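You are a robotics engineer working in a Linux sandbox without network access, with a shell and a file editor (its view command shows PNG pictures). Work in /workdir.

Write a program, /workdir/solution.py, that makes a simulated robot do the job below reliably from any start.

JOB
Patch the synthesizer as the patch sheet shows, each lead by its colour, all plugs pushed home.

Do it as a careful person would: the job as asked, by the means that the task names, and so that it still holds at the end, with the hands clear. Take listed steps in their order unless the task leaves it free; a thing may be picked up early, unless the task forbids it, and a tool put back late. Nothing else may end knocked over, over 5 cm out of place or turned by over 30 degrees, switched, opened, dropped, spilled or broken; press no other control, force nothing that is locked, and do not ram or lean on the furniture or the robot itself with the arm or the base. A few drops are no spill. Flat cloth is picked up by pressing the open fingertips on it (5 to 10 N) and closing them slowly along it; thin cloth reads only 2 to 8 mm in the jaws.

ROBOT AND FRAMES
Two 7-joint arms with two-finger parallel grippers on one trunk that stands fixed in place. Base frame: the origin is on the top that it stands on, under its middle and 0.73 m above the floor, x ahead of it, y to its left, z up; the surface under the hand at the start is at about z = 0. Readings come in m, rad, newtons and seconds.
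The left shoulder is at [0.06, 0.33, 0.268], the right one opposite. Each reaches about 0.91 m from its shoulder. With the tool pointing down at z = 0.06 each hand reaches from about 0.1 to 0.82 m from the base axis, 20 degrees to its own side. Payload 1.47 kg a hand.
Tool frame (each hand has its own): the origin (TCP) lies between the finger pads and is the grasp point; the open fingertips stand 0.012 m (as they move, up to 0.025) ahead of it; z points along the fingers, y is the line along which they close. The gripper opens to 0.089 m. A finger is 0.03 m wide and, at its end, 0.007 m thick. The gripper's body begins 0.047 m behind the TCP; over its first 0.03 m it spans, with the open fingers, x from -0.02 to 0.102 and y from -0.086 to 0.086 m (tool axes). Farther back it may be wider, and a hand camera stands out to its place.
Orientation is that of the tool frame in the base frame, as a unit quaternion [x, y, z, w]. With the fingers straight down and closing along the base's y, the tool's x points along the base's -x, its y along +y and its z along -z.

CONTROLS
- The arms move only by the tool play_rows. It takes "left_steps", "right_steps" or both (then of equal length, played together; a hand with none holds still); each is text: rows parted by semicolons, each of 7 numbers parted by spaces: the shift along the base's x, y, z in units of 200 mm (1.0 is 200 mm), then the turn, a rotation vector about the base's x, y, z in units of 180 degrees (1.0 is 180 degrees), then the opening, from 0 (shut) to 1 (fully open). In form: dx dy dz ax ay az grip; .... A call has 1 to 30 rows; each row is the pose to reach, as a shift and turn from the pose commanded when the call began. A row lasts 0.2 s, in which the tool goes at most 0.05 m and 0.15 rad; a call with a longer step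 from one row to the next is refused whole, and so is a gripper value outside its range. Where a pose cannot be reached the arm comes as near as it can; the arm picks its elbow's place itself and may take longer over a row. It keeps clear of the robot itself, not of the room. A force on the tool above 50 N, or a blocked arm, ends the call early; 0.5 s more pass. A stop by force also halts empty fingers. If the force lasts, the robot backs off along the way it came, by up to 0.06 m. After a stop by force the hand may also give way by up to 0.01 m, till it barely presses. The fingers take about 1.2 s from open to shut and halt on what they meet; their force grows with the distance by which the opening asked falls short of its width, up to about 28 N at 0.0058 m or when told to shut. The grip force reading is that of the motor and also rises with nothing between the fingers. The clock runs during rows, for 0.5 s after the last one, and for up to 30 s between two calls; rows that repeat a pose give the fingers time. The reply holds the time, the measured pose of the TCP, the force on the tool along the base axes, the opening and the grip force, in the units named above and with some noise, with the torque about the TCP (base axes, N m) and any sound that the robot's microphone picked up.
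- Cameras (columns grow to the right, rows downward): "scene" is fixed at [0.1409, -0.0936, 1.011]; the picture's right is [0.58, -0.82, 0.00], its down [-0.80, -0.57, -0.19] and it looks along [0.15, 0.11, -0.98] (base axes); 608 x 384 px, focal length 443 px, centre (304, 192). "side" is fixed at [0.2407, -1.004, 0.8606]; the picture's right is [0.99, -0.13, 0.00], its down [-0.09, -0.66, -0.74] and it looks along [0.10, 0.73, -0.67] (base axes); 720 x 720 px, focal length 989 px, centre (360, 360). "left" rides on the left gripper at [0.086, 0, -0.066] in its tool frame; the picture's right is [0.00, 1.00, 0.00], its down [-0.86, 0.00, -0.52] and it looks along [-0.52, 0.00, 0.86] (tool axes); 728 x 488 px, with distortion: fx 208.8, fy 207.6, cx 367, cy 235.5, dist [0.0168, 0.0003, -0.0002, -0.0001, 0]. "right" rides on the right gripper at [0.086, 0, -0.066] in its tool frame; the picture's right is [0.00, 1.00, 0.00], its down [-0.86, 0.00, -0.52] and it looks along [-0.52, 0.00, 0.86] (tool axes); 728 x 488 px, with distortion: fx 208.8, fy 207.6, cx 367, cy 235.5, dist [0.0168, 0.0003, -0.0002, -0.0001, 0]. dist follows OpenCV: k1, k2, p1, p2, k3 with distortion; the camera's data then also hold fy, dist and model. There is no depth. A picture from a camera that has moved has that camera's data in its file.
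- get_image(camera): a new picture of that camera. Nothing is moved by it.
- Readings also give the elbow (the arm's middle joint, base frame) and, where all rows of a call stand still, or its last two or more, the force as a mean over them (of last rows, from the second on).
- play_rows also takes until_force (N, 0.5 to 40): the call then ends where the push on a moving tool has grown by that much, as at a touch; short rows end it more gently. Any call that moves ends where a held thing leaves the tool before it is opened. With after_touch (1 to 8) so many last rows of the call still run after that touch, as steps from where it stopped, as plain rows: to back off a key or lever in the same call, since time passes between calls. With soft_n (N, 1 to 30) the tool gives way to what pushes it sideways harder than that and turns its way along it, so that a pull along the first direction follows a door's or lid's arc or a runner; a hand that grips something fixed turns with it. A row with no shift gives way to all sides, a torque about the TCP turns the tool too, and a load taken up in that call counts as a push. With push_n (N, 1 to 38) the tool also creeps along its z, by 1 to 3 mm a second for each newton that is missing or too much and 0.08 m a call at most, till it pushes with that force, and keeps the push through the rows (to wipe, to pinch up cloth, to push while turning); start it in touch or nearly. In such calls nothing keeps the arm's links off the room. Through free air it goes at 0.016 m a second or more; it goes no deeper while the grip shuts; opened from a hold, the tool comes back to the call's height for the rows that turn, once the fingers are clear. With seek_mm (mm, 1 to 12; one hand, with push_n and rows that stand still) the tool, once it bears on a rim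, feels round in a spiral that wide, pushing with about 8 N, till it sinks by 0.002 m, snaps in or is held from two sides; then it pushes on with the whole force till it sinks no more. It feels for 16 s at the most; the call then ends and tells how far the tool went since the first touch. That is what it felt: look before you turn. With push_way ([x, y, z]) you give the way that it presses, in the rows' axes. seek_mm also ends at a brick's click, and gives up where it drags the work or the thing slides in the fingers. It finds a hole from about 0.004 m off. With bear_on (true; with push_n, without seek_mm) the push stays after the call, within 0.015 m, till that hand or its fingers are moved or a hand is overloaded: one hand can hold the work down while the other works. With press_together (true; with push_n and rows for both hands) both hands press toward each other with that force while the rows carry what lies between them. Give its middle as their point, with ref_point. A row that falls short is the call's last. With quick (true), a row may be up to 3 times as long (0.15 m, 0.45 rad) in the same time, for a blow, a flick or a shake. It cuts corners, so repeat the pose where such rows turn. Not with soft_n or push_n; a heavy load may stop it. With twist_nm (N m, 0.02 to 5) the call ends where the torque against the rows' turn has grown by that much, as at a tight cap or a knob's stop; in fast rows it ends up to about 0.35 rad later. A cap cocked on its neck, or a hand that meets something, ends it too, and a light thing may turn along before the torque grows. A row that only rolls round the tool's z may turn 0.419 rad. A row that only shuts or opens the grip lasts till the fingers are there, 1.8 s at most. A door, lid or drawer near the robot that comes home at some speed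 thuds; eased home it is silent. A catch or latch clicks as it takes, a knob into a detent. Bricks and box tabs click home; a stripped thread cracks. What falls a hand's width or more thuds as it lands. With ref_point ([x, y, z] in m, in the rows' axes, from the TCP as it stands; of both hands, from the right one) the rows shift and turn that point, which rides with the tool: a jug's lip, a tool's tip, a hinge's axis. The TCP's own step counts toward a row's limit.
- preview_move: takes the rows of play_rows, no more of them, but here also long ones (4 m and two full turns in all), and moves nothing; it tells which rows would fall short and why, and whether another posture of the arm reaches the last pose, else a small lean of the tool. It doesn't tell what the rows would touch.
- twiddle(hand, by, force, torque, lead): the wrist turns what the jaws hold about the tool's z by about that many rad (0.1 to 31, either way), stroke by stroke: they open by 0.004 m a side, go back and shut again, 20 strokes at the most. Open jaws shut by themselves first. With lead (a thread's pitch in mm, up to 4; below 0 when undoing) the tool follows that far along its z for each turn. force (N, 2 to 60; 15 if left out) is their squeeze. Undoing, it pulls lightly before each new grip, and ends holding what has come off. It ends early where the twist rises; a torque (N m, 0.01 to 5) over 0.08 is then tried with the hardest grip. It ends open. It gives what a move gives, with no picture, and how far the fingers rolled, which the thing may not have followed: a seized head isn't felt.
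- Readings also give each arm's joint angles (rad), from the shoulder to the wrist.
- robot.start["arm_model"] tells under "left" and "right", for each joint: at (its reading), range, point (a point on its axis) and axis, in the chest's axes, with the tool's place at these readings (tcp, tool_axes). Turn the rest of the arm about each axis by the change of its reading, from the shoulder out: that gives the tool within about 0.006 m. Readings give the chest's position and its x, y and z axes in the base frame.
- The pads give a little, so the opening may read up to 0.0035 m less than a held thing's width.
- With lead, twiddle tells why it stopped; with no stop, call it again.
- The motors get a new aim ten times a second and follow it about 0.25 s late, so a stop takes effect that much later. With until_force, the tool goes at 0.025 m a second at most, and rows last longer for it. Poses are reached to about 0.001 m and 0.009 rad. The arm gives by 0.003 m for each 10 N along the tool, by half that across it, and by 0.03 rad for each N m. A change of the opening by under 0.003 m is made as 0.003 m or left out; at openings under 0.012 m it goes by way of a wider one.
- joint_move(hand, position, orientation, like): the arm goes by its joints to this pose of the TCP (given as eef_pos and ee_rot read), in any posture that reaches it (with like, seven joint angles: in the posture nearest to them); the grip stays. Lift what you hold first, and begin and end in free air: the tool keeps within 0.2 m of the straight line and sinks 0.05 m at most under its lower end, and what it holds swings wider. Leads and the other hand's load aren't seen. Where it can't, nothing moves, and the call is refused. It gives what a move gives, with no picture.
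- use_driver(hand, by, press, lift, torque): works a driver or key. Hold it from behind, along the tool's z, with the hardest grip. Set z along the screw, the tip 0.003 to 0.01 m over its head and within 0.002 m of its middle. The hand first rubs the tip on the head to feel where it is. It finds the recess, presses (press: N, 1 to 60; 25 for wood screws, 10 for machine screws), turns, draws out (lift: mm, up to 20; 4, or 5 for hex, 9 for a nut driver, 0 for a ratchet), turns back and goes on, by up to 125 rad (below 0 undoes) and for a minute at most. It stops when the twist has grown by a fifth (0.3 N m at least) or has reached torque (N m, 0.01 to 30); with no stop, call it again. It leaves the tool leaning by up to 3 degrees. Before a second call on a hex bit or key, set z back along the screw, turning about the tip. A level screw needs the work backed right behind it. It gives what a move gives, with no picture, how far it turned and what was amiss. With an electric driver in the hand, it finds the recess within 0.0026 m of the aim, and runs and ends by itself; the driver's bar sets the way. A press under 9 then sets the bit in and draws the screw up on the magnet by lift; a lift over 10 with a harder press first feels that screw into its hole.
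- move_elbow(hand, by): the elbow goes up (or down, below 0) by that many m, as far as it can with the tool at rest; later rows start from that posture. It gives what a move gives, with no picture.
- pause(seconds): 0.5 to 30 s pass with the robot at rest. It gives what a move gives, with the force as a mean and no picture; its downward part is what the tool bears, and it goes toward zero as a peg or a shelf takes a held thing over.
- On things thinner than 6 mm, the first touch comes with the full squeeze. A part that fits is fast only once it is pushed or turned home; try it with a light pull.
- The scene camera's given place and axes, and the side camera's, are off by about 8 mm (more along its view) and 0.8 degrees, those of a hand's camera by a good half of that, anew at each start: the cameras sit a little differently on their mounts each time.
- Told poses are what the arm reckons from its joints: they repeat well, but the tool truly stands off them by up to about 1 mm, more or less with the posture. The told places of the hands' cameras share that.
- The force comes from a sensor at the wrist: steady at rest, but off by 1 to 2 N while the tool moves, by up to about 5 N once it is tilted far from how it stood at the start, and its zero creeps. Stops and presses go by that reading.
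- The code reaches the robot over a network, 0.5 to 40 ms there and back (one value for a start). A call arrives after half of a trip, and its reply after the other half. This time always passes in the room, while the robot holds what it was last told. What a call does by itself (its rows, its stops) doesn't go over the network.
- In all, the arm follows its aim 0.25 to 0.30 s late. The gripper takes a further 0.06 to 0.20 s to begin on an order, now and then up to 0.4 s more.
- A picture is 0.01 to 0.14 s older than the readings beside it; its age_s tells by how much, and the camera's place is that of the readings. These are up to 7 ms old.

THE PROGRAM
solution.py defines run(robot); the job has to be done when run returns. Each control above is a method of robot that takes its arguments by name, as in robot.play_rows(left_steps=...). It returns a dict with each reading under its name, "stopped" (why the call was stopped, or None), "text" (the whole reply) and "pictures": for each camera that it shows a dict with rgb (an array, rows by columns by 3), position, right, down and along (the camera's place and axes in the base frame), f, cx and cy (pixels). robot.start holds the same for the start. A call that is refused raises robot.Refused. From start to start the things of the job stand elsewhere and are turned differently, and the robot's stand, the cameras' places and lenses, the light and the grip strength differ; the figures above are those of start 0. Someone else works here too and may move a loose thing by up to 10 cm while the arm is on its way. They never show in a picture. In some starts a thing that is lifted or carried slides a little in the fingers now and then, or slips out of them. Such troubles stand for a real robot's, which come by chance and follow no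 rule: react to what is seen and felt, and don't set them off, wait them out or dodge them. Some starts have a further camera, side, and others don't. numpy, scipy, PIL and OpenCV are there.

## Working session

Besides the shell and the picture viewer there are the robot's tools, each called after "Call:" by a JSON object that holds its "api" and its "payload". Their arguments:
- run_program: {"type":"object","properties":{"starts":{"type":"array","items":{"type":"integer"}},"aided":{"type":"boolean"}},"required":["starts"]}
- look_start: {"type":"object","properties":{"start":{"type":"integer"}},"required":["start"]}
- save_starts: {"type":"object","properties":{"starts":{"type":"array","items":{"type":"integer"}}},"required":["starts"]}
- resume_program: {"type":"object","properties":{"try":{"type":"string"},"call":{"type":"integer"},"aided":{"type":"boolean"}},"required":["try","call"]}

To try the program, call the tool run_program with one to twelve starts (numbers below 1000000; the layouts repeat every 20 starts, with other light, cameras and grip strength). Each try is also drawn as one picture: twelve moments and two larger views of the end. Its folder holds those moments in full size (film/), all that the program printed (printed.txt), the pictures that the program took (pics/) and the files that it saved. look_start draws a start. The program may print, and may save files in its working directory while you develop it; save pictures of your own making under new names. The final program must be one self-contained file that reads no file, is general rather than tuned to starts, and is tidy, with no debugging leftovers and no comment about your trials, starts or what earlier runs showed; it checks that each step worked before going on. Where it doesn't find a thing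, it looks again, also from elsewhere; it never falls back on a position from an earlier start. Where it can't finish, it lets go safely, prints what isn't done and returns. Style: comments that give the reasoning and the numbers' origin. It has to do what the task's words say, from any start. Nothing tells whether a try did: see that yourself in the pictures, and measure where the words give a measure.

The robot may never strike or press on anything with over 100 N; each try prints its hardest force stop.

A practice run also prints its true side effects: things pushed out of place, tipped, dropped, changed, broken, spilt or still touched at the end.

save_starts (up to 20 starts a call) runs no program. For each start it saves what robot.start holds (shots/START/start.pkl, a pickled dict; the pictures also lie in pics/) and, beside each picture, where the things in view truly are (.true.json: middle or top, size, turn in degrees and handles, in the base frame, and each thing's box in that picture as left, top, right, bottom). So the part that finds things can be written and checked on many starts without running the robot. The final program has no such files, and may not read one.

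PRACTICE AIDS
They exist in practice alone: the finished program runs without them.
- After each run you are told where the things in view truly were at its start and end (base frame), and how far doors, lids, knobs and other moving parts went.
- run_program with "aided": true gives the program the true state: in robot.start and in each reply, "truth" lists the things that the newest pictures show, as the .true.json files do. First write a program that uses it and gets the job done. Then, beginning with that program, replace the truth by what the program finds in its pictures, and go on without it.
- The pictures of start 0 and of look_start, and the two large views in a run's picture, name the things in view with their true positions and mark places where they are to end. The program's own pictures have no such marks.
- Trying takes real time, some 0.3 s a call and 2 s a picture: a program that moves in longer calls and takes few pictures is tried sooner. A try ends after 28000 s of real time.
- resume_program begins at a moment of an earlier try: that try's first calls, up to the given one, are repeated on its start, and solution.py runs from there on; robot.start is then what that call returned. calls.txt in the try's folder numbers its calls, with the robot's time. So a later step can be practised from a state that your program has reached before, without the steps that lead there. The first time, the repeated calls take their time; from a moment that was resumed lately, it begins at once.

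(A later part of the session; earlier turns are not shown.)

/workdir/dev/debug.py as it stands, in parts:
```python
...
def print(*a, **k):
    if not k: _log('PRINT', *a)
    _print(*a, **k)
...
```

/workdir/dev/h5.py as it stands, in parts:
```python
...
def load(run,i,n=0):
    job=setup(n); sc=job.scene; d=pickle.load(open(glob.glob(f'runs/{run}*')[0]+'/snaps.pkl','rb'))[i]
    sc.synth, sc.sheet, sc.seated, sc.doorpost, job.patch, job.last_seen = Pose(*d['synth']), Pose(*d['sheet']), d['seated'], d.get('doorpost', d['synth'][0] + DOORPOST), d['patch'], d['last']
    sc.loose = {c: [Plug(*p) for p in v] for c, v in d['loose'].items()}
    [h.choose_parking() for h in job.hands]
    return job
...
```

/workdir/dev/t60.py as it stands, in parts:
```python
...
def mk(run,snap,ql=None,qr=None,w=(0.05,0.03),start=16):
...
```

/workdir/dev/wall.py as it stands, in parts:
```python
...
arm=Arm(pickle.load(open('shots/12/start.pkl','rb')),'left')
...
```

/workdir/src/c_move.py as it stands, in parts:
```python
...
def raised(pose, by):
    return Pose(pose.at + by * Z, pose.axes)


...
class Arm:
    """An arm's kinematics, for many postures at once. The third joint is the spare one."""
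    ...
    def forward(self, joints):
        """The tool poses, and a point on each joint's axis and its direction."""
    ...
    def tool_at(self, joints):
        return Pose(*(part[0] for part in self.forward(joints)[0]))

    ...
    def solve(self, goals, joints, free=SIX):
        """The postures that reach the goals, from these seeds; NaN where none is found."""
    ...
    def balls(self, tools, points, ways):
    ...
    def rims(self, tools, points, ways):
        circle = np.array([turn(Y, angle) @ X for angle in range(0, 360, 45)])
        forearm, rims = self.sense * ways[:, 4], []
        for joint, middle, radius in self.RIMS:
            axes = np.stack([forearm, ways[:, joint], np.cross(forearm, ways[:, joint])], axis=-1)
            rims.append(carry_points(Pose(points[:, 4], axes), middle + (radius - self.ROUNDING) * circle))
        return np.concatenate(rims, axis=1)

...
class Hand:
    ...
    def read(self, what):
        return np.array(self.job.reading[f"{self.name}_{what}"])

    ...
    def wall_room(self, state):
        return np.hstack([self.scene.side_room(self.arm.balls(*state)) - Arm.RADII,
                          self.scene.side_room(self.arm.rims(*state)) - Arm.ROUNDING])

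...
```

```bash
cd /workdir && cat dev/t60.py dev/t69.py; ./sm 042_start470; ./sg 042_start470 5 . 230 | tail -60
```

```text
import pickle,sys
exec(open('dev/clean.py').read())
np.set_printoptions(precision=3,suppress=True,linewidth=200)
def mk(run,snap,ql=None,qr=None,w=(0.05,0.03),start=16):
    st=pickle.load(open('shots/%d/start.pkl'%start,'rb'))
    class R:
        class Refused(Exception): pass
    R.start=st
    job=Job(R); d=pickle.load(open('runs/%s/snaps.pkl'%run,'rb'))[snap]; sc=job.scene
    sc.synth, sc.sheet, sc.seated, sc.doorpost, job.patch, job.last_seen = Pose(*d['synth']), Pose(*d['sheet']), d['seated'], d['doorpost'], d['patch'], d['last']
    sc.loose = {c: [Plug(*p) for p in v] for c, v in d['loose'].items()}
    job.reading=dict(st)
    for h in job.hands: h.choose_parking()
    for h,q,ww in zip(job.hands,(ql,qr),w): setq(h,h.parked if q is None else q,ww)
    return job
def setq(h,q,w=None):
    r=h.job.reading; t=h.arm.tool_at(np.array(q,float))
    r[h.name+'_joint angles']=list(q); r[h.name+'_eef_pos']=list(t.at); r[h.name+'_ee_rot']=list(Rotation.from_matrix(t.axes).as_quat())
    if w is not None: r[h.name+'_gripper_width']=w
if __name__=='__main__':
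    job=mk('038_start356',8,[-0.07,-0.52,0,2.28,0,1.37,2.55])
    h=job.left
    print(h.parked,h.arm.low,h.arm.high,h.headroom(h.pose))
    def hop(pose,j): print('hop',pose.at,j); setq(h,j)
    h.hop=hop
    print(h.swing(h.joints,h.parked) is None)
    h.park()
exec(open('dev/t60.py').read().split("if __name__")[0])
job=mk('042_start470',5,start=10); h=job.left
print(job.scene.doorpost)
for q in ([0.52,-0.54,0.06,2.82,0.15,1.29,-2.93],[0.6,-0.24,0,2.91,0.17,0.89,-2.96],[0.59,-0.33,0,2.9,0.15,0.99,-2.94]):
    st=h.arm.forward(np.array(q)); r=h.wall_room(st)[0]; i=r.argmin()
    pts=np.concatenate([h.arm.balls(*st)[0],h.arm.rims(*st)[0]])
    print(q,'room',np.sort(r)[:5],np.argsort(r)[:5],pts[i],'elbow',st[1][0,3], h.margins(np.array([q])))
== 042_start470
0@88 red d-r OUT3 s s push_home snap 
1@209 red g-r regrip IN0 s ssnap 
2@382 green d-l IN3 s ssnap 
3@510 green g-l regrip OUT5 s x push_home snap 
4@710 blue d-r OUT0 s ssnap "The right hand is held back on its way up." 
5@857 blue g-l draw_out "An arm has touched something." the left forearm leant on something, up to 50 N t919 the arm was blocked (forearm on something outside) "Trouble: the left arm was stopped: stopped in row 13 (left hand): the arm was blocked (forearm on someth" 
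6@928 blue g-r regrip IN2 s s push_home snap 
7@1131 yellow d-r IN5 s ssnap 
8@1251 yellow g-l draw_out 
9@1333 yellow g-r draw_out 
10@1426 yellow g-r regrip OUT1 s x push_home snap inspect "All four leads are patched." END 
SNAP 5 clock 857.9
plug_in blue
joint r #355 t860 [0.3377, 0.0093, 0.3802] q [ 0.67 0.03 0.03 1.57 0.32 1.74 -0.17] F [0.0, 0.4, 0.1] w 0.0356 ['head pan, tilt: [-0.155, 1.087]']
joint r #356 t862 [0.2887, -0.0887, 0.3387] q [ 0.67 -0.65 0. 2.35 0.22 1.28 -0.94] F [0.3, 1.0, 0.2] w 0.0356 ['head pan, tilt: [-0.155, 1.087]']
view 54 right [ 0.292 -0.022 0.424]
find_loose blue
joint r #357 t863 [0.4988, -0.2111, 0.4774] q [ 0.26 -0.52 -0.02 2.09 0.06 0.91 -1.8 ] F [0.6, 0.7, 0.3] w 0.0356 ['head pan, tilt: [-0.155, 1.087]']
joint r #358 t865 [0.5615, -0.3305, 0.5715] q [-0.01 -0.44 0.01 1.95 0.01 0.7 -2.31] F [0.5, 1.0, 0.6] w 0.0356 ['head pan, tilt: [-0.155, 1.087]']
joint l #359 t867 [0.2495, 0.3185, 0.2432] q [-0.04 -0.83 -0.03 2.64 0.09 1.56 -2.68] dq0.05 F [0.2, 0.2, 0.1] w 0.0356 ['head pan, tilt: [-0.155, 1.087]']
view 55 left [0.188 0.284 0.34 ]
joint l #360 t868 [0.2497, 0.3184, 0.3128] q [-0.1 -0.81 0.01 2.43 0.11 1.75 -2.7 ] F [0.2, -0.2, -0.2] w 0.0356 ['head pan, tilt: [-0.155, 1.087]']
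joint l #361 t871 [0.3561, 0.3076, 0.2606] q [ 0.01 -0.22 0.02 2.15 0.06 1.66 -1.81] F [0.2, -0.1, 0.0] w 0.0356 ['head pan, tilt: [-0.155, 1.087]']
joint l #362 t872 [0.3875, 0.2992, 0.2247] q [ 0.01 -0.02 0.06 2.06 0.03 1.62 -1.51] dq0.06 F [0.1, -0.3, 0.2] w 0.0356 ['head pan, tilt: [-0.155, 1.087]']
view 56 left [0.424 0.205 0.289]
joint l #363 t873 [0.3874, 0.2994, 0.3192] q [ 0.01 -0.06 0.05 1.83 0.04 1.89 -1.51] dq0.06 F [0.1, -0.3, -0.1] w 0.0356 ['head pan, tilt: [-0.155, 1.087]']
joint l #364 t876 [0.2343, 0.1834, 0.2961] q [ 0.22 -0.66 0.6 2.34 -0.05 1.71 -0.91] F [0.3, -0.5, 0.5] w 0.0356 ['head pan, tilt: [-0.155, 1.087]']
view 57 left [0.234 0.065 0.314]
<- fit_plug 0.1s ([55, 56, 57], 'blue', 'c[0.2056 0.1567 0.0179] ax[-0.991 0.129 -0.021]', [[1.0, 1.0], [1.0, 0.99], [0.61, 0.99]])
<- fit_plug 0.1s ([55, 56, 57], 'blue', 'c[0.2056 0.1567 0.018 ] ax[-0.991 0.129 -0.018]', [[1.0, 1.0], [1.0, 0.99], [0.61, 0.99]])
<- fit_plug 0.2s ([55, 56, 57], 'blue', 'c[0.4192 0.1352 0.0181] ax[ 0.99 -0.101 0.102]', [[0.41, 0.71], [0.59, 0.92], [0.15, 0.86]])
<- find_loose 10.2s ['c[0.2056 0.1567 0.0165] ax[-0.992 0.129 -0. ]']
TRUTH []
joint l #365 t878 [0.2346, 0.1836, 0.3141] q [ 0.22 -0.66 0.59 2.29 -0.06 1.75 -0.93] F [0.0, -0.5, 0.4] w 0.0356 ['head pan, tilt: [-0.155, 1.087]']
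joint l #366 t880 [0.472, 0.2056, 0.4516] q [ 0.08 -0.52 0.21 2.07 -0.03 1.08 -1.8 ] F [0.4, -0.2, 0.0] w 0.0356 ['head pan, tilt: [-0.155, 1.087]']
joint l #367 t881 [0.5607, 0.3298, 0.572] q [-0.01 -0.45 0.01 1.95 0.01 0.7 -2.3 ] F [-0.2, -0.2, -0.1] w 0.0356 ['head pan, tilt: [-0.155, 1.087]']
choose_grip
<- choose_grip 0.5s left c[0.2056 0.1567 0.0165] ax[-0.992 0.129 -0. ] open 0.023 cost 5.98 held [-0.0421 0. 0.0054] [ 0.91 -0. 0.42] q [ 0.78 -0.16 -0. 2.84 0.27 0.87 -2.85]
take blue
play_ l #368 t883 [0.5605, 0.3297, 0.5723] q [-0.01 -0.45 0.01 1.95 0.01 0.7 -2.3 ] F [0.0, 0.0, -0.1] w 0.0223 ['head pan, tilt: [-0.155, 1.087]']
joint l #369 t885 [0.3724, 0.1714, 0.377] q [ 0.21 -0.56 0.15 2.16 0.16 1.38 -2.62] dq0.04 F [0.4, -0.3, 0.3] w 0.0223 ['head pan, tilt: [-0.155, 1.087]']
joint l #370 t886 [0.1774, 0.1601, 0.314] q [ 0.3 -0.66 0.3 2.32 0.3 1.88 -2.88] F [0.1, -0.5, 0.1] w 0.0223 ['head pan, tilt: [-0.155, 1.087]']
joint l #371 t887 [0.178, 0.1599, 0.2223] q [ 0.38 -0.62 0.3 2.56 0.31 1.61 -2.88] F [0.6, -0.1, 0.3] w 0.0223 ['head pan, tilt: [-0.155, 1.087]']
joint l #372 t888 [0.1782, 0.16, 0.1547] q [ 0.43 -0.53 0.31 2.71 0.32 1.37 -2.88] F [0.1, -0.3, 0.1] w 0.0223 ['head pan, tilt: [-0.155, 1.087]']
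play_ l #373 t894 [0.1778, 0.1603, 0.0686] q [ 0.44 -0.3 0.35 2.82 0.35 1.02 -2.91] F [0.3, -0.3, 0.4] w 0.0223 4 ['head pan, tilt: [-0.155, 1.087]']
view 58 left [0.127 0.176 0.176]
<- fit_plug 0.1s ([58], 'blue', 'c[0.2044 0.156 0.0165] ax[-0.995 0.101 0. ]', [[1.0, 0.74]])
play_ l #374 t896 [0.1783, 0.1604, 0.0593] q [ 0.44 -0.26 0.35 2.83 0.35 0.98 -2.91] F [0.0, -0.1, 0.2] w 0.0223 3 ['head pan, tilt: [-0.155, 1.087]']
play_ l #375 t899 [0.1784, 0.1603, 0.0379] q [ 0.44 -0.17 0.36 2.84 0.35 0.88 -2.92] F [0.2, 0.1, 1.2] w 0.0223 3 ['head pan, tilt: [-0.155, 1.087]', 'stopped in row 13 (left hand): TOUCH']
play_ l #376 t900 [0.1785, 0.1604, 0.0389] q [ 0.44 -0.17 0.36 2.84 0.35 0.88 -2.92] F [0.2, -0.6, 0.4] w 0.0223 ['head pan, tilt: [-0.155, 1.087]']
play_ l #377 t902 [0.1784, 0.1608, 0.0389] q [ 0.44 -0.17 0.36 2.84 0.35 0.88 -2.91] F [0.8, 1.7, 0.3] w 0.0065 ['head pan, tilt: [-0.155, 1.087]']
play_ l #378 t903 [0.179, 0.1629, 0.0387] q [ 0.43 -0.18 0.36 2.84 0.35 0.88 -2.92] F [0.4, 0.3, 0.0] w 0.0065 6 ['head pan, tilt: [-0.155, 1.087]']
<- take 8.6s c[0.2051 0.1555 0.0162] ax[-0.962 0.272 0.002]
TRUTH []
draw_out blue
play_ l #379 t907 [0.192, 0.2117, 0.0602] q [ 0.36 -0.34 0.25 2.9 0.25 1. -3.02] F [0.3, -0.4, 0.2] w 0.0065 3.5 ['head pan, tilt: [-0.155, 1.087]']
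joint l #380 t908 [0.192, 0.2115, 0.0604] q [ 0.59 -0.33 -0. 2.9 0.15 0.99 -2.94] F [0.6, -0.5, 0.0] w 0.0065 ['head pan, tilt: [-0.155, 1.087]']
play_ l #381 t912 [0.1919, 0.2113, 0.0387] q [ 0.6 -0.24 -0. 2.91 0.17 0.89 -2.96] F [0.1, -0.5, 0.1] w 0.0065 3 ['head pan, tilt: [-0.155, 1.087]', 'stopped in row 13 (left hand): TOUCH']
play_ l #382 t913 [0.1919, 0.2113, 0.0387] q [ 0.6 -0.24 -0. 2.91 0.17 0.89 -2.96] F [0.1, -0.3, 0.4] w 0.0202 ['head pan, tilt: [-0.155, 1.087]']
joint l #383 t914 [0.1919, 0.2113, 0.0387] q [ 0.6 -0.24 -0. 2.91 0.17 0.89 -2.96] F [0.2, -0.3, 0.1] w 0.0202 ['head pan, tilt: [-0.155, 1.087]']
PRINT An arm has touched something.
NOTE t919 ['the left forearm leant on something, up to 50 N', 'head pan, tilt: [-0.155, 1.087]', 
play_ l #384 t919 [0.1916, 0.2112, 0.1274] q [ 0.52 -0.54 0.06 2.82 0.15 1.29 -2.93] F [0.4, -0.4, -0.1] w 0.0202 3 ['the left forearm leant on something, up to 50 N', 'head pan, tilt: [-0.155, 1.087]', 
<- draw_out TROUBLE the left arm was stopped: stopped in row 13 (left hand): the arm was blocked (forearm on something outside); the commanded pose is now the measured one []
<- plug_in TROUBLE the left arm was stopped: stopped in row 13 (left hand): the arm was blocked (forearm on something outside); the commanded pose is now the measured one 
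PRINT Trouble: the left arm was stopped: stopped in row 13 (left hand): the arm was blocked (forearm on something outside); the commanded pose is now the measured one.
let_go blue
play_ l #385 t924 [0.191, 0.2114, 0.2208] q [ 0.53 -0.68 0.03 2.62 0.13 1.62 -2.89] F [0.4, -0.3, 0.3] w 0.0202 3 ['head pan, tilt: [-0.155, 1.087]', 
play_ l #386 t928 [0.1919, 0.2112, 0.314] q [ 0.52 -0.68 0.03 2.36 0.13 1.88 -2.87] F [0.3, -0.1, 0.6] w 0.0202 3 ['head pan, tilt: [-0.155, 1.087]', 
let_go blue
```

```bash
cd /workdir && cat dev/debug.py; ./sg 042_start471 1 . 260 | grep -n -A14 push_home | head -50
```

```text
# ======== development wrapper (not part of the final program) ========
import time as _time, pickle as _pickle, traceback as _tb, os as _os
np.set_printoptions(precision=4, suppress=True, linewidth=220)
_LOG = open('log.txt', 'w'); _VIEWS = []; _T0 = _time.time(); _N = [0]; _COL = [None]
def _log(*a):
    print('[%4.0f]' % (_time.time() - _T0), *a, file=_LOG, flush=True)
_print = print
def print(*a, **k):
    if not k: _log('PRINT', *a)
    _print(*a, **k)
def _truth(job, colour=None):
    if 'truth' not in job.robot.start: return []
    r = job.robot.preview_move(left_steps='0 0 0 0 0 0 1')
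    return [(t['name'][0], t['centre'], t['yaw'], t['tilt']) for t in r.get('truth', []) if 'plug' in t['name'] and (colour is None or colour in t['name'])]
def _fmt(p): return 'c%s ax%s' % (p.centre + 0.0085 * p.axis, p.axis.round(3))
_call = Job.call
def _dcall(self, control, **a):
    try: _call(self, control, **a)
    except Trouble as t:
        _log('  REFUSED', control, a, t); raise
    r = self.reading; h = a.get('hand') or ('left' if 'left_steps' in a else 'right')
    extra = [l.replace('the force on the tool changed by as much as was asked; the commanded pose now l','TOUCH|').split('|')[0][:400] for l in r['text'].split('\n') if not l.startswith(('left_', 'right_', 'chest', 'clock')) and 'joints allow' not in l]
    dq = '' if 'like' not in a else 'dq%.2f' % np.abs(np.array(a['like']) - r[h + '_joint angles']).max()
    _N[0] += 1
    if 'heard' in r['text'] or (r['stopped'] and 'as was asked' not in r['stopped']): _log('  NOTE', 't%.0f' % r['clock'], extra)
    _log('   ', control[:5], h[0], '#%d' % _N[0], 't%.0f' % r['clock'], r[h + '_eef_pos'], 'q', np.round(r[h + '_joint angles'], 2), dq, 'F', r[h + '_wrist_force'], 'w', r[h + '_gripper_width'], a.get('until_force', ''), extra or '')
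Job.call = _dcall
_look = Hand.look
def _dview(self):
    v = _look(self); v.index = len(_VIEWS); picture = v.picture
    _VIEWS.append(dict(hand=self.name, picture={**picture, 'rgb': cv2.imencode('.jpg', picture['rgb'], [cv2.IMWRITE_JPEG_QUALITY, 97, cv2.IMWRITE_JPEG_SAMPLING_FACTOR, cv2.IMWRITE_JPEG_SAMPLING_FACTOR_444])[1]}, mount=self.camera.mount.copy(), gains=self.camera.gains.copy(),
                       grippers=[(tuple(p), w) for p, w in v.grippers], synth=self.scene.synth and tuple(self.scene.synth), seated=dict(self.scene.seated)))
    _log('    view', v.index, self.name, v.at.round(3)); return v
Hand.look = _dview
def _wrap(owner, name, show=None, truth=False):
    f = getattr(owner, name) if owner else globals()[name]
    def g(*a, **k):
        t = _time.time()
        if owner: _log(name, *[x for x in a[1:] if isinstance(x, (str, bool)) or (isinstance(x, tuple) and isinstance(x[0], str))])
        try: r = f(*a, **k)
        except Trouble as e:
            _log('  <-', name, 'TROUBLE', e, _truth(a[0]) if truth else ''); raise
        if show: _log('  <-', name, '%.1fs' % (_time.time() - t), show(a, r))
        if truth: _log('     TRUTH', _truth(a[0], next((x for x in a[1:] if isinstance(x, str)), None)))
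        return r
    setattr(owner, name, g) if owner else globals().__setitem__(name, g)
def _grip(g): return g and '%s %s open %.3f cost %.2f held %s %s q %s' % (g.hand.name, _fmt(g.plug), g.opening, g.cost, g.held.centre, g.held.axis.round(2), g.joints.round(2))
_SHOW = dict(
    calibrate=(lambda a, r: (a[0].scene.synth.at, a[0].scene.synth.axes[1, 0], [(h.camera.mount, h.camera.gains) for h in a[0].hands]), False),
    find_patch=(lambda a, r: (a[0].scene.sheet.at, a[0].patch), False),
    survey=(lambda a, r: {c: [_fmt(p) for p in v] for c, v in a[0].scene.loose.items()}, False),
    find_loose=(lambda a, r: [_fmt(p) for p in r], True), take=(lambda a, r: _fmt(in_world(a[1].hand.pose, a[1].hand.held)), True),
    choose_direct=(lambda a, r: r and (_grip(r[0]), r[2]), False), choose_grip=(lambda a, r: _grip(r[0]), False), draw_out=(None, True),
    find_hole=(lambda a, r: r, False), regrip=(None, False), insert=(None, True), push_home=(None, False), plug_in=(None, False), let_go=(None, False), leave=(None, True), inspect=(None, False), lay_down=(None, False), bring=(lambda a, r: r, False))
def _probe(self, look=False):
    if 'truth' not in self.robot.start: return
    colour = _COL[0]
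    for h in self.hands:
        if h.held is not None:
            if look: h.look()
            _log('  probe', _fmt(in_world(h.pose, h.held)), _truth(self, colour)); return
    _log('  probe', _truth(self, colour))
Job.probe = _probe
for _n, (_s, _t) in _SHOW.items():
    if hasattr(Job, _n): _wrap(Job, _n, _s, _t)
_fs = Job.follow_synth
def _dfs(self, view, *a):
    b = self.scene.synth; r = _fs(self, view, *a)
    if self.scene.synth is not b: _log('  SYNTH MOVED', view.index, self.scene.synth.at - b.at, self.scene.synth.axes[1, 0] - b.axes[1, 0])
    elif not r: _log('  synth', view.index, r)
    return r
Job.follow_synth = _dfs
_wrap(None, 'fit_plug', lambda a, r: ([v.index for v in a[0]], a[1], _fmt(r[0]), r[1].round(2).tolist()))
_plug_in = Job.plug_in; _SNAP = []
def _snap(self, colour):
    sc = self.scene; _COL[0] = colour
    _SNAP.append(dict(clock=self.reading['clock'], synth=tuple(sc.synth), sheet=tuple(sc.sheet), seated=dict(sc.seated), loose={c: [tuple(p) for p in v] for c, v in sc.loose.items()}, doorpost=sc.doorpost,
                      patch=self.patch, last=dict(self.last_seen), cams=[(h.camera.mount, h.camera.gains) for h in self.hands]))
    _pickle.dump(_SNAP, open('snaps.pkl', 'wb')); _log('SNAP', len(_SNAP) - 1, 'clock', self.reading['clock'])
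    return _plug_in(self, colour)
Job.plug_in = _snap
_RESUME = None
def _resumed(robot):
    job = Job(robot); d = _pickle.loads(_RESUME); sc = job.scene
    sc.synth, sc.sheet, sc.seated, sc.doorpost, job.patch, job.last_seen = Pose(*d['synth']), Pose(*d['sheet']), d['seated'], d.get('doorpost', d['synth'][0] + DOORPOST), d['patch'], d['last']
    sc.loose = {c: [Plug(*p) for p in v] for c, v in d['loose'].items()}
    for h, (m, g) in zip(job.hands, d['cams']): h.camera.mount, h.camera.gains = m, g
    [h.choose_parking() for h in job.hands]; job.patch_all(); [h.park() for h in job.hands]; print(job.left_undone())
_run = run
def run(robot):
    try: (_resumed if robot.start['clock'] > 1 else _run)(robot)
    except Exception:
        _log(_tb.format_exc()); _print(_tb.format_exc()[-700:])
    finally:
        _pickle.dump(_VIEWS, open('views.pkl', 'wb')); _log('END')
108:push_home ('IN', 0)
109-joint r #161 t350 [0.3092, 0.1507, 0.1483] q [1.09 0.32 0. 1.87 0. 0.95 0.57] F [-0.4, 0.0, -0.5] w 0.026 
110-play_ r #162 t350 [0.3106, 0.1512, 0.1483] q [1.09 0.32 0. 1.87 0. 0.95 0.57] F [-0.1, 0.1, -0.6] w 0.026 
111-play_ r #163 t352 [0.3105, 0.1509, 0.1485] q [ 1.09 0.32 0. 1.86 -0. 0.96 0.57] F [-0.1, -0.2, -0.6] w 0.0108 
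112-NOTE t354 ['heard: snap', 'stops so far: 1, the hardest at 50 N', 'stopped in row 9 (right hand): the force on the tool passed its limit at 50 N (the readings are from after the stop); the commanded pose is now the measured one']
113-play_ r #164 t354 [0.3106, 0.1517, 0.1271] q [ 1.08 0.35 0.01 1.89 -0. 0.9 0.57] F [0.1, 0.3, 0.2] w 0.0096 ['heard: snap', 'stops so far: 1, the hardest at 50 N', 'stopped in row 9 (right hand): the force on the tool passed its limit at 50 N (the readings are
114-play_ r #165 t356 [0.3107, 0.1517, 0.1271] q [ 1.08 0.35 0.01 1.89 -0. 0.9 0.57] F [-0.2, -0.4, -0.6] w 0.0256 ['stops so far: 1, the hardest at 50 N']
115-leave red
116-joint r #166 t356 [0.3104, 0.151, 0.1353] q [ 1.08 0.34 0.01 1.88 -0. 0.92 0.57] F [-0.2, -0.4, -0.7] w 0.0256 ['stops so far: 1, the hardest at 50 N']
117-play_ r #167 t358 [0.3105, 0.1521, 0.1353] q [ 1.08 0.34 0.01 1.88 -0. 0.92 0.57] F [-0.3, -0.3, -0.6] w 0.0356 ['stops so far: 1, the hardest at 50 N']
118-view 31 right [0.387 0.197 0.205]
119-play_ r #168 t360 [0.3414, 0.1689, 0.1473] q [1.05 0.42 0. 1.72 0. 1. 0.54] F [-0.4, -0.3, -0.6] w 0.0356 3 ['stops so far: 1, the hardest at 50 N']
120-play_ r #169 t364 [0.341, 0.1687, 0.24] q [ 1.04 0.34 0.01 1.56 -0. 1.24 0.54] F [-0.2, 0.1, -0.8] w 0.0356 3 ['stops so far: 1, the hardest at 50 N']
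121-play_ r #170 t368 [0.3413, 0.1691, 0.3101] q [ 1.04 0.34 0.02 1.37 -0. 1.44 0.54] F [-0.3, 0.1, -0.3] w 0.0356 3 ['stops so far: 1, the hardest at 50 N']
122-TRUTH []
```

```bash
cd /workdir && cat > dev/t70.py <<'P'
exec(open('dev/t60.py').read().split("if __name__")[0])
job=mk('042_start470',5,start=10); h=job.left
print(job.scene.doorpost, job.scene.synth.at, h.arm.low, h.arm.high)
q=np.array([0.6,-0.24,0,2.91,0.17,0.89,-2.96]); p0=h.arm.tool_at(q)
for dz in np.arange(0,0.2,0.015):
    q=h.arm.solve(raised(p0,dz),q[None],Arm.SEVEN)[0]
    st=h.arm.forward(q); r=h.wall_room(st)[0]; i=r.argmin()
    pts=np.concatenate([h.arm.balls(*st)[0],h.arm.rims(*st)[0]])
    print('%.3f'%(p0.at[2]+dz),q.round(2),'room',np.sort(r)[:3],np.argsort(r)[:3],pts[i],'elbow',st[1][0,3])
q=np.array([0.52,-0.54,0.06,2.82,0.15,1.29,-2.93])
st=h.arm.forward(q); r=h.wall_room(st)[0]; i=r.argmin()
pts=np.concatenate([h.arm.balls(*st)[0],h.arm.rims(*st)[0]])
print(np.sort(r)[:5],np.argsort(r)[:5],pts[i],st[1][0,3])
P
python3 dev/t70.py; cat dev/wall.py | head -40; grep -n "^38[2-5] " runs/042_start470*/calls.txt | cut -c1-600; ls runs/042_start470*/ runs/042_start470*/film
```

```text
[0.064 0.477 0.   ] [ 0.32  -0.023  0.   ] [-3.054 -2.025 -3.054 -0.052 -3.054  0.12  -3.054] [3.054 2.059 3.054 2.98  3.054 3.107 3.054]
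0.040 [ 0.6  -0.24  0.    2.91  0.17  0.89 -2.96] room [0.024 0.025 0.033] [18 17 19] [0.073 0.438 0.575] elbow [0.045 0.341 0.565]
0.055 [ 0.6  -0.3  -0.    2.9   0.16  0.96 -2.95] room [0.014 0.015 0.021] [18 17 19] [0.057 0.449 0.571] elbow [0.029 0.351 0.563]
0.070 [ 0.59 -0.36 -0.    2.89  0.15  1.03 -2.94] room [0.013 0.013 0.014] [17 19 18] [0.046 0.456 0.542] elbow [0.015 0.361 0.561]
0.085 [ 0.59 -0.42 -0.    2.88  0.14  1.1  -2.93] room [0.013 0.013 0.015] [16  2 20] [0.052 0.452 0.524] elbow [0.002 0.369 0.557]
0.100 [ 0.59 -0.46 -0.    2.86  0.14  1.16 -2.92] room [0.013 0.014 0.014] [ 2 20 16] [0.023 0.427 0.553] elbow [-0.01   0.377  0.553]
0.115 [ 0.58 -0.51 -0.    2.84  0.13  1.23 -2.91] room [0.014 0.014 0.016] [21 15  2] [0.052 0.452 0.574] elbow [-0.02   0.383  0.55 ]
0.130 [ 0.58 -0.54 -0.    2.81  0.13  1.29 -2.91] room [0.013 0.014 0.014] [22 15 21] [0.052 0.452 0.549] elbow [-0.029  0.389  0.546]
0.145 [ 0.58 -0.58 -0.    2.79  0.12  1.35 -2.9 ] room [0.014 0.016 0.019] [22 15 21] [0.044 0.457 0.547] elbow [-0.036  0.394  0.542]
0.160 [ 0.58 -0.6  -0.    2.76  0.12  1.4  -2.89] room [0.017 0.019 0.025] [22 15 21] [0.037 0.461 0.545] elbow [-0.043  0.398  0.539]
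0.175 [ 0.58 -0.63 -0.01  2.73  0.12  1.45 -2.89] room [0.02  0.022 0.023] [22 15 26] [0.031 0.465 0.544] elbow [-0.048  0.401  0.536]
0.190 [ 0.58 -0.65 -0.01  2.69  0.12  1.51 -2.88] room [0.019 0.02  0.024] [26 27 22] [0.065 0.443 0.554] elbow [-0.052  0.404  0.534]
0.205 [ 0.58 -0.66 -0.01  2.66  0.12  1.56 -2.88] room [0.016 0.017 0.026] [26 27 25] [0.061 0.446 0.556] elbow [-0.056  0.406  0.531]
0.220 [ 0.58 -0.67 -0.01  2.62  0.12  1.6  -2.87] room [0.014 0.014 0.023] [27 26 28] [0.057 0.449 0.583] elbow [-0.058  0.408  0.53 ]
0.235 [ 0.58 -0.68 -0.01  2.59  0.12  1.65 -2.87] room [0.013 0.013 0.02 ] [27 26 28] [0.053 0.452 0.585] elbow [-0.06   0.409  0.529]
[0.023 0.023 0.025 0.028 0.031] [15 22 21  2 16] [0.04  0.448 0.528] [-0.033  0.38   0.546]
exec(open('dev/clean.py').read()); import pickle,glob,re,json
np.set_printoptions(precision=3,suppress=True,linewidth=200)
arm=Arm(pickle.load(open('shots/12/start.pkl','rb')),'left')
RIMS=((4,-0.3425,0.097,-0.0775,0.048),(4,-0.3425,-0.052,-0.0775,0.048),(4,-0.30,0.097,-0.04,0.048),(4,-0.26,0.097,0,0.048),(5,-0.075,0.07,0,0.039),(5,0,0.073,0,0.039),(5,0,-0.038,0,0.039))
a=np.radians(np.arange(0,360,20))
def pts(q):
    T,p,w=arm.forward(np.array(q,float)); out=[]
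    for l,x,y,z,R in RIMS:
        f=-w[:,4]; h=w[:,3 if l==4 else 5]; A=np.stack([f,h,np.cross(f,h)],-1)
        out.append(carry_points(Pose(p[:,4],A),np.c_[x+(R-0.015)*np.cos(a),y+0*a,z+(R-0.015)*np.sin(a)]))
    return np.concatenate(out,1)
im=np.zeros((900,1300,3),np.uint8); k=3500
px=lambda P:np.c_[(P[:,0]+0.42)*k,(0.62-P[:,1])*k].astype(int)
C=[]
for f in sorted(glob.glob('runs/*/log.txt')):
    n=int(re.search(r'start(\d+)',f).group(1))%20
    s=np.array([t for t in json.load(open(f'shots/{n}/pics/000_scene.true.json'))['things'] if t['name']=='desktop synthesizer'][0]['centre'][:2]+[0])
    Q=[]
    for l in open(f):
        m=re.search(r'(joint|play_) l .* q \[([^]]*)\]',l)
        if not m: continue
        q=np.array(m.group(2).split(),float)
        if 'leant' in l:
            if 'blocked' in l: C.append((n,pts(q)[0]-s))
        else: Q.append(q)
    if Q:
        P=(pts(Q)-s).reshape(-1,3); P=P[P[:,1]>0.44]
        for p in px(P): cv2.circle(im,tuple(map(int,p)),int(0.015*k),(0,90,0),-1)
for n,P in C:
    m=np.zeros(im.shape[:2],np.uint8)
    for p in px(P): cv2.circle(m,tuple(map(int,p)),int(0.015*k),1,-1)
    cv2.drawContours(im,cv2.findContours(m,cv2.RETR_EXTERNAL,cv2.CHAIN_APPROX_NONE)[0],-1,{0:(255,255,0),2:(0,0,255),6:(255,0,255),10:(0,255,255)}[n],1)
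for y in np.arange(0.4,0.6,0.02): j=int((0.62-y)*k); im[j,::6]=200; cv2.putText(im,'%.2f'%y,(0,j),0,0.5,(255,255,255))
for x in np.arange(-0.4,-0.06,0.05): j=int((x+0.42)*k); im[::6,j]=200; cv2.putText(im,'%.2f'%x,(j,20),0,0.5,(255,255,255))
cv2.rectangle(im,tuple(map(int,px(np.array([[-0.253,0.5]]))[0])),tuple(map(int,px(np.array([[-0.184,0.6]]))[0])),(255,255,255),1)
cv2.imwrite('mine/z.png',im[:720])
382:382 778.5 s get_image
383:383 780.5 s play_rows
384:384 783.8 s play_rows
385:385 784.8 s play_rows
runs/042_start470/:
calls.txt
film
film.png
log.txt
pics
printed.txt
snaps.pkl
solution.py
views.pkl

runs/042_start470/film:
00_0s.png
01_50s.png
02_100s.png
03_164s.png
04_260s.png
05_409s.png
06_565s.png
07_741s.png
08_928s.png
09_1144s.png
10_1409s.png
11_1677s.png
```

```bash
cd /workdir && sed -i "s/{0:(255,255,0),2:(0,0,255),6:(255,0,255),10:(0,255,255)}\[n\]/{0:(255,255,0),2:(0,0,255),6:(255,0,255),10:(0,255,255)}.get(n,(255,255,255))/" dev/wall.py && python3 dev/wall.py; grep -l "leant" runs/*/log.txt; for n in $(seq 0 19); do python3 - <<P
import json
t=[t for t in json.load(open('shots/$n/pics/000_scene.true.json'))['things']]
print($n,[(x['name'][:12],x['centre'][:2],x.get('yaw')) for x in t if 'plug' not in x['name']])
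P
done
```

```text
runs/009_start0/log.txt
runs/016_start2/log.txt
runs/017_start2/log.txt
runs/019_start2/log.txt
runs/021_start10/log.txt
runs/021_start6/log.txt
runs/024_start50/log.txt
runs/038_start356/log.txt
runs/042_start470/log.txt
0 [('yellow synth', [0.414, -0.238], None), ('green synthe', [0.414, 0.287], None), ('red synthesi', [0.414, -0.333], None), ('blue synthes', [0.414, 0.192], None), ('desktop synt', [0.37, -0.023], -90.0), ('synthesizer ', [0.37, -0.023], -90.0), ('patch sheet', [0.65, -0.045], -91.0)]
1 [('yellow synth', [0.414, -0.188], None), ('green synthe', [0.414, 0.337], None), ('red synthesi', [0.414, -0.283], None), ('blue synthes', [0.414, 0.242], None), ('desktop synt', [0.369, 0.027], -90.0), ('synthesizer ', [0.369, 0.027], -90.0), ('patch sheet', [0.644, 0.012], -90.0)]
2 [('yellow synth', [0.414, -0.296], None), ('green synthe', [0.41, 0.229], None), ('red synthesi', [0.415, -0.39], None), ('blue synthes', [0.411, 0.135], None), ('desktop synt', [0.368, -0.081], -90.0), ('synthesizer ', [0.368, -0.081], -90.0), ('patch sheet', [0.649, -0.054], -90.0)]
3 [('yellow synth', [0.415, -0.181], None), ('green synthe', [0.415, 0.344], None), ('red synthesi', [0.415, -0.276], None), ('blue synthes', [0.415, 0.249], None), ('desktop synt', [0.37, 0.034], -90.0), ('synthesizer ', [0.37, 0.034], -90.0), ('patch sheet', [0.645, 0.027], -90.0)]
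4 [('yellow synth', [0.416, -0.201], None), ('green synthe', [0.414, 0.324], None), ('red synthesi', [0.417, -0.295], None), ('blue synthes', [0.414, 0.23], None), ('desktop synt', [0.371, 0.014], -90.0), ('synthesizer ', [0.371, 0.014], -90.0), ('patch sheet', [0.645, 0.027], -90.0)]
5 [('yellow synth', [0.364, -0.188], None), ('green synthe', [0.364, 0.337], None), ('red synthesi', [0.364, -0.283], None), ('blue synthes', [0.364, 0.242], None), ('patch sheet', [0.593, 0.039], -90.0), ('desktop synt', [0.319, 0.027], -90.0), ('synthesizer ', [0.319, 0.027], -90.0)]
6 [('yellow synth', [0.412, -0.227], None), ('green synthe', [0.409, 0.298], None), ('red synthesi', [0.413, -0.321], None), ('blue synthes', [0.409, 0.204], None), ('desktop synt', [0.366, -0.012], -90.0), ('synthesizer ', [0.366, -0.012], -90.0), ('patch sheet', [0.645, -0.023], -90.0)]
7 [('yellow synth', [0.408, -0.218], None), ('green synthe', [0.382, 0.306], None), ('red synthesi', [0.413, -0.313], None), ('blue synthes', [0.387, 0.212], None), ('desktop synt', [0.353, -0.005], -87.0), ('synthesizer ', [0.353, -0.005], -87.0), ('patch sheet', [0.645, -0.012], -90.0)]
8 [('yellow synth', [0.414, -0.238], None), ('green synthe', [0.414, 0.287], None), ('red synthesi', [0.414, -0.333], None), ('blue synthes', [0.414, 0.192], None), ('desktop synt', [0.37, -0.023], -90.0), ('synthesizer ', [0.37, -0.023], -90.0), ('patch sheet', [0.643, -0.004], -90.0)]
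9 [('yellow synth', [0.363, -0.208], None), ('green synthe', [0.353, 0.316], None), ('red synthesi', [0.365, -0.303], None), ('blue synthes', [0.355, 0.222], None), ('patch sheet', [0.595, 0.027], -90.0), ('desktop synt', [0.314, 0.006], -89.0), ('synthesizer ', [0.314, 0.006], -89.0)]
10 [('yellow synth', [0.364, -0.238], None), ('green synthe', [0.364, 0.287], None), ('red synthesi', [0.364, -0.333], None), ('blue synthes', [0.364, 0.192], None), ('desktop synt', [0.32, -0.023], -90.0), ('synthesizer ', [0.32, -0.023], -90.0), ('patch sheet', [0.595, -0.023], -90.0)]
11 [('yellow synth', [0.414, -0.188], None), ('green synthe', [0.414, 0.337], None), ('red synthesi', [0.414, -0.283], None), ('blue synthes', [0.414, 0.242], None), ('desktop synt', [0.369, 0.027], -90.0), ('synthesizer ', [0.369, 0.027], -90.0), ('patch sheet', [0.645, 0.027], -90.0)]
12 [('yellow synth', [0.414, -0.138], None), ('green synthe', [0.414, 0.387], None), ('red synthesi', [0.414, -0.233], None), ('blue synthes', [0.414, 0.292], None), ('desktop synt', [0.369, 0.077], -90.0), ('synthesizer ', [0.369, 0.077], -90.0), ('patch sheet', [0.645, 0.077], -90.0)]
13 [('yellow synth', [0.414, -0.238], None), ('green synthe', [0.414, 0.287], None), ('red synthesi', [0.414, -0.333], None), ('blue synthes', [0.414, 0.192], None), ('desktop synt', [0.37, -0.023], -90.0), ('synthesizer ', [0.37, -0.023], -90.0), ('patch sheet', [0.645, -0.023], -90.0)]
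14 [('yellow synth', [0.414, -0.188], None), ('green synthe', [0.414, 0.337], None), ('red synthesi', [0.414, -0.283], None), ('blue synthes', [0.414, 0.242], None), ('desktop synt', [0.369, 0.027], -90.0), ('synthesizer ', [0.369, 0.027], -90.0), ('patch sheet', [0.645, 0.027], -90.0)]
15 [('yellow synth', [0.414, -0.138], None), ('green synthe', [0.414, 0.387], None), ('red synthesi', [0.414, -0.233], None), ('blue synthes', [0.414, 0.292], None), ('desktop synt', [0.369, 0.077], -90.0), ('synthesizer ', [0.369, 0.077], -90.0), ('patch sheet', [0.645, 0.077], -90.0)]
16 [('yellow synth', [0.414, -0.238], None), ('green synthe', [0.414, 0.287], None), ('red synthesi', [0.414, -0.333], None), ('blue synthes', [0.414, 0.192], None), ('desktop synt', [0.37, -0.023], -90.0), ('synthesizer ', [0.37, -0.023], -90.0), ('patch sheet', [0.645, -0.023], -90.0)]
17 [('yellow synth', [0.414, -0.238], None), ('green synthe', [0.414, 0.287], None), ('red synthesi', [0.414, -0.333], None), ('blue synthes', [0.414, 0.192], None), ('desktop synt', [0.37, -0.023], -90.0), ('synthesizer ', [0.37, -0.023], -90.0), ('patch sheet', [0.645, -0.023], -90.0)]
18 [('yellow synth', [0.414, -0.238], None), ('green synthe', [0.414, 0.287], None), ('red synthesi', [0.414, -0.333], None), ('blue synthes', [0.414, 0.192], None), ('desktop synt', [0.369, -0.023], -90.0), ('patch sheet', [0.645, -0.023], -90.0), ('synthesizer ', [0.369, -0.023], -90.0)]
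19 [('yellow synth', [0.414, -0.238], None), ('green synthe', [0.414, 0.287], None), ('red synthesi', [0.414, -0.333], None), ('blue synthes', [0.414, 0.192], None), ('desktop synt', [0.369, -0.023], -90.0), ('synthesizer ', [0.369, -0.023], -90.0), ('patch sheet', [0.645, -0.023], -90.0)]
```

View /workdir/mine/z.png

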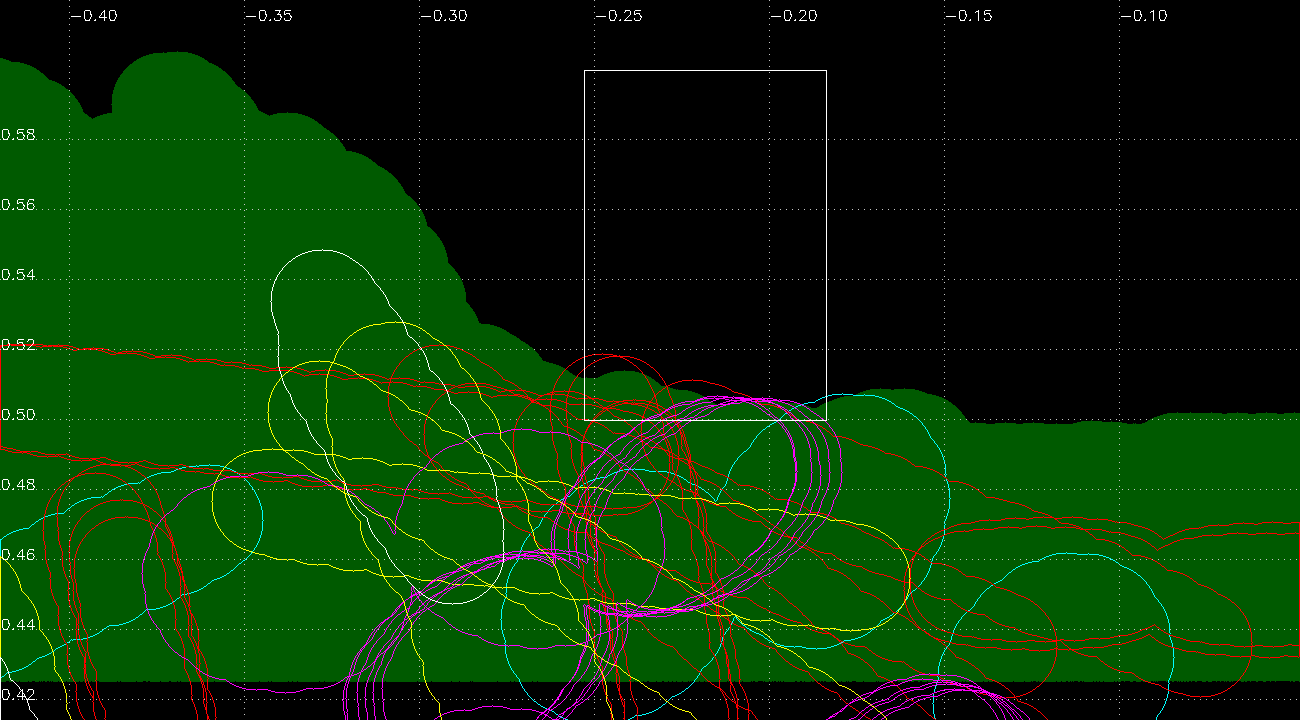

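```bash
cd /workdir && ls shots/10/pics shots/30/pics 2>/dev/null; python3 - <<'P'
import cv2,numpy as np,glob,os
ims=[]
for n in (10,5,9,0,2,6):
    f=f'shots/{n}/pics/000_scene.png'
    im=cv2.imread(f); cv2.putText(im,str(n),(5,25),0,0.9,(0,0,255),2); ims.append(im)
cv2.imwrite('mine/z.png',np.vstack([np.hstack(ims[:3]),np.hstack(ims[3:])]))
P
ls runs/042_start470/pics | head -5; ls runs/042_start470/pics | wc -l
```

```text
shots/10/pics:
000_left.json
000_left.png
000_left.true.json
000_right.json
000_right.png
000_right.true.json
000_scene.json
000_scene.png
000_scene.true.json
000_side.json
000_side.png
000_side.true.json
000_left.json
000_left.png
000_right.json
000_right.png
000_scene.json
198
```

View /workdir/runs/042_start470/film/08_928s.png

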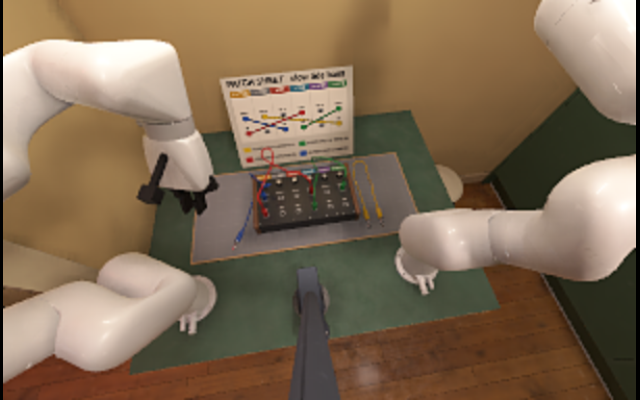

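```bash
cd /workdir && python3 - <<'P'
import cv2,numpy as np,json,pickle,os
ims=[]
for n in (10,5,9,0,2,6,12,13):
    st=pickle.load(open(f'shots/{n}/start.pkl','rb'))
    s=np.array([t for t in json.load(open(f'shots/{n}/pics/000_scene.true.json'))['things'] if t['name']=='desktop synthesizer'][0]['centre'][:2]+[0])
    if 'side' not in st['pictures']: print(n,'no side'); continue
    p=st['pictures']['side']; im=cv2.cvtColor(p['rgb'],cv2.COLOR_RGB2BGR).copy()
    A=np.array([p['right'],p['down'],p['along']])
    for dx,c in ((-0.256,(0,0,255)),(-0.184,(0,255,0))):
      for z in np.arange(-0.3,0.7,0.03):
        l=A@(s+(dx,0.5,z)-np.array(p['position'])); cv2.circle(im,(int(p['cx']+p['f']*l[0]/l[2]),int(p['cy']+p['f']*l[1]/l[2])),1,c,-1)
    cv2.putText(im,str(n),(5,25),0,0.9,(0,0,255),2); ims.append(im[:360,:420])
while len(ims)%3: ims.append(ims[0]*0)
cv2.imwrite('mine/z.png',np.vstack([np.hstack(ims[i:i+3]) for i in range(0,len(ims),3)]))
P
```

```text
(no output)
```

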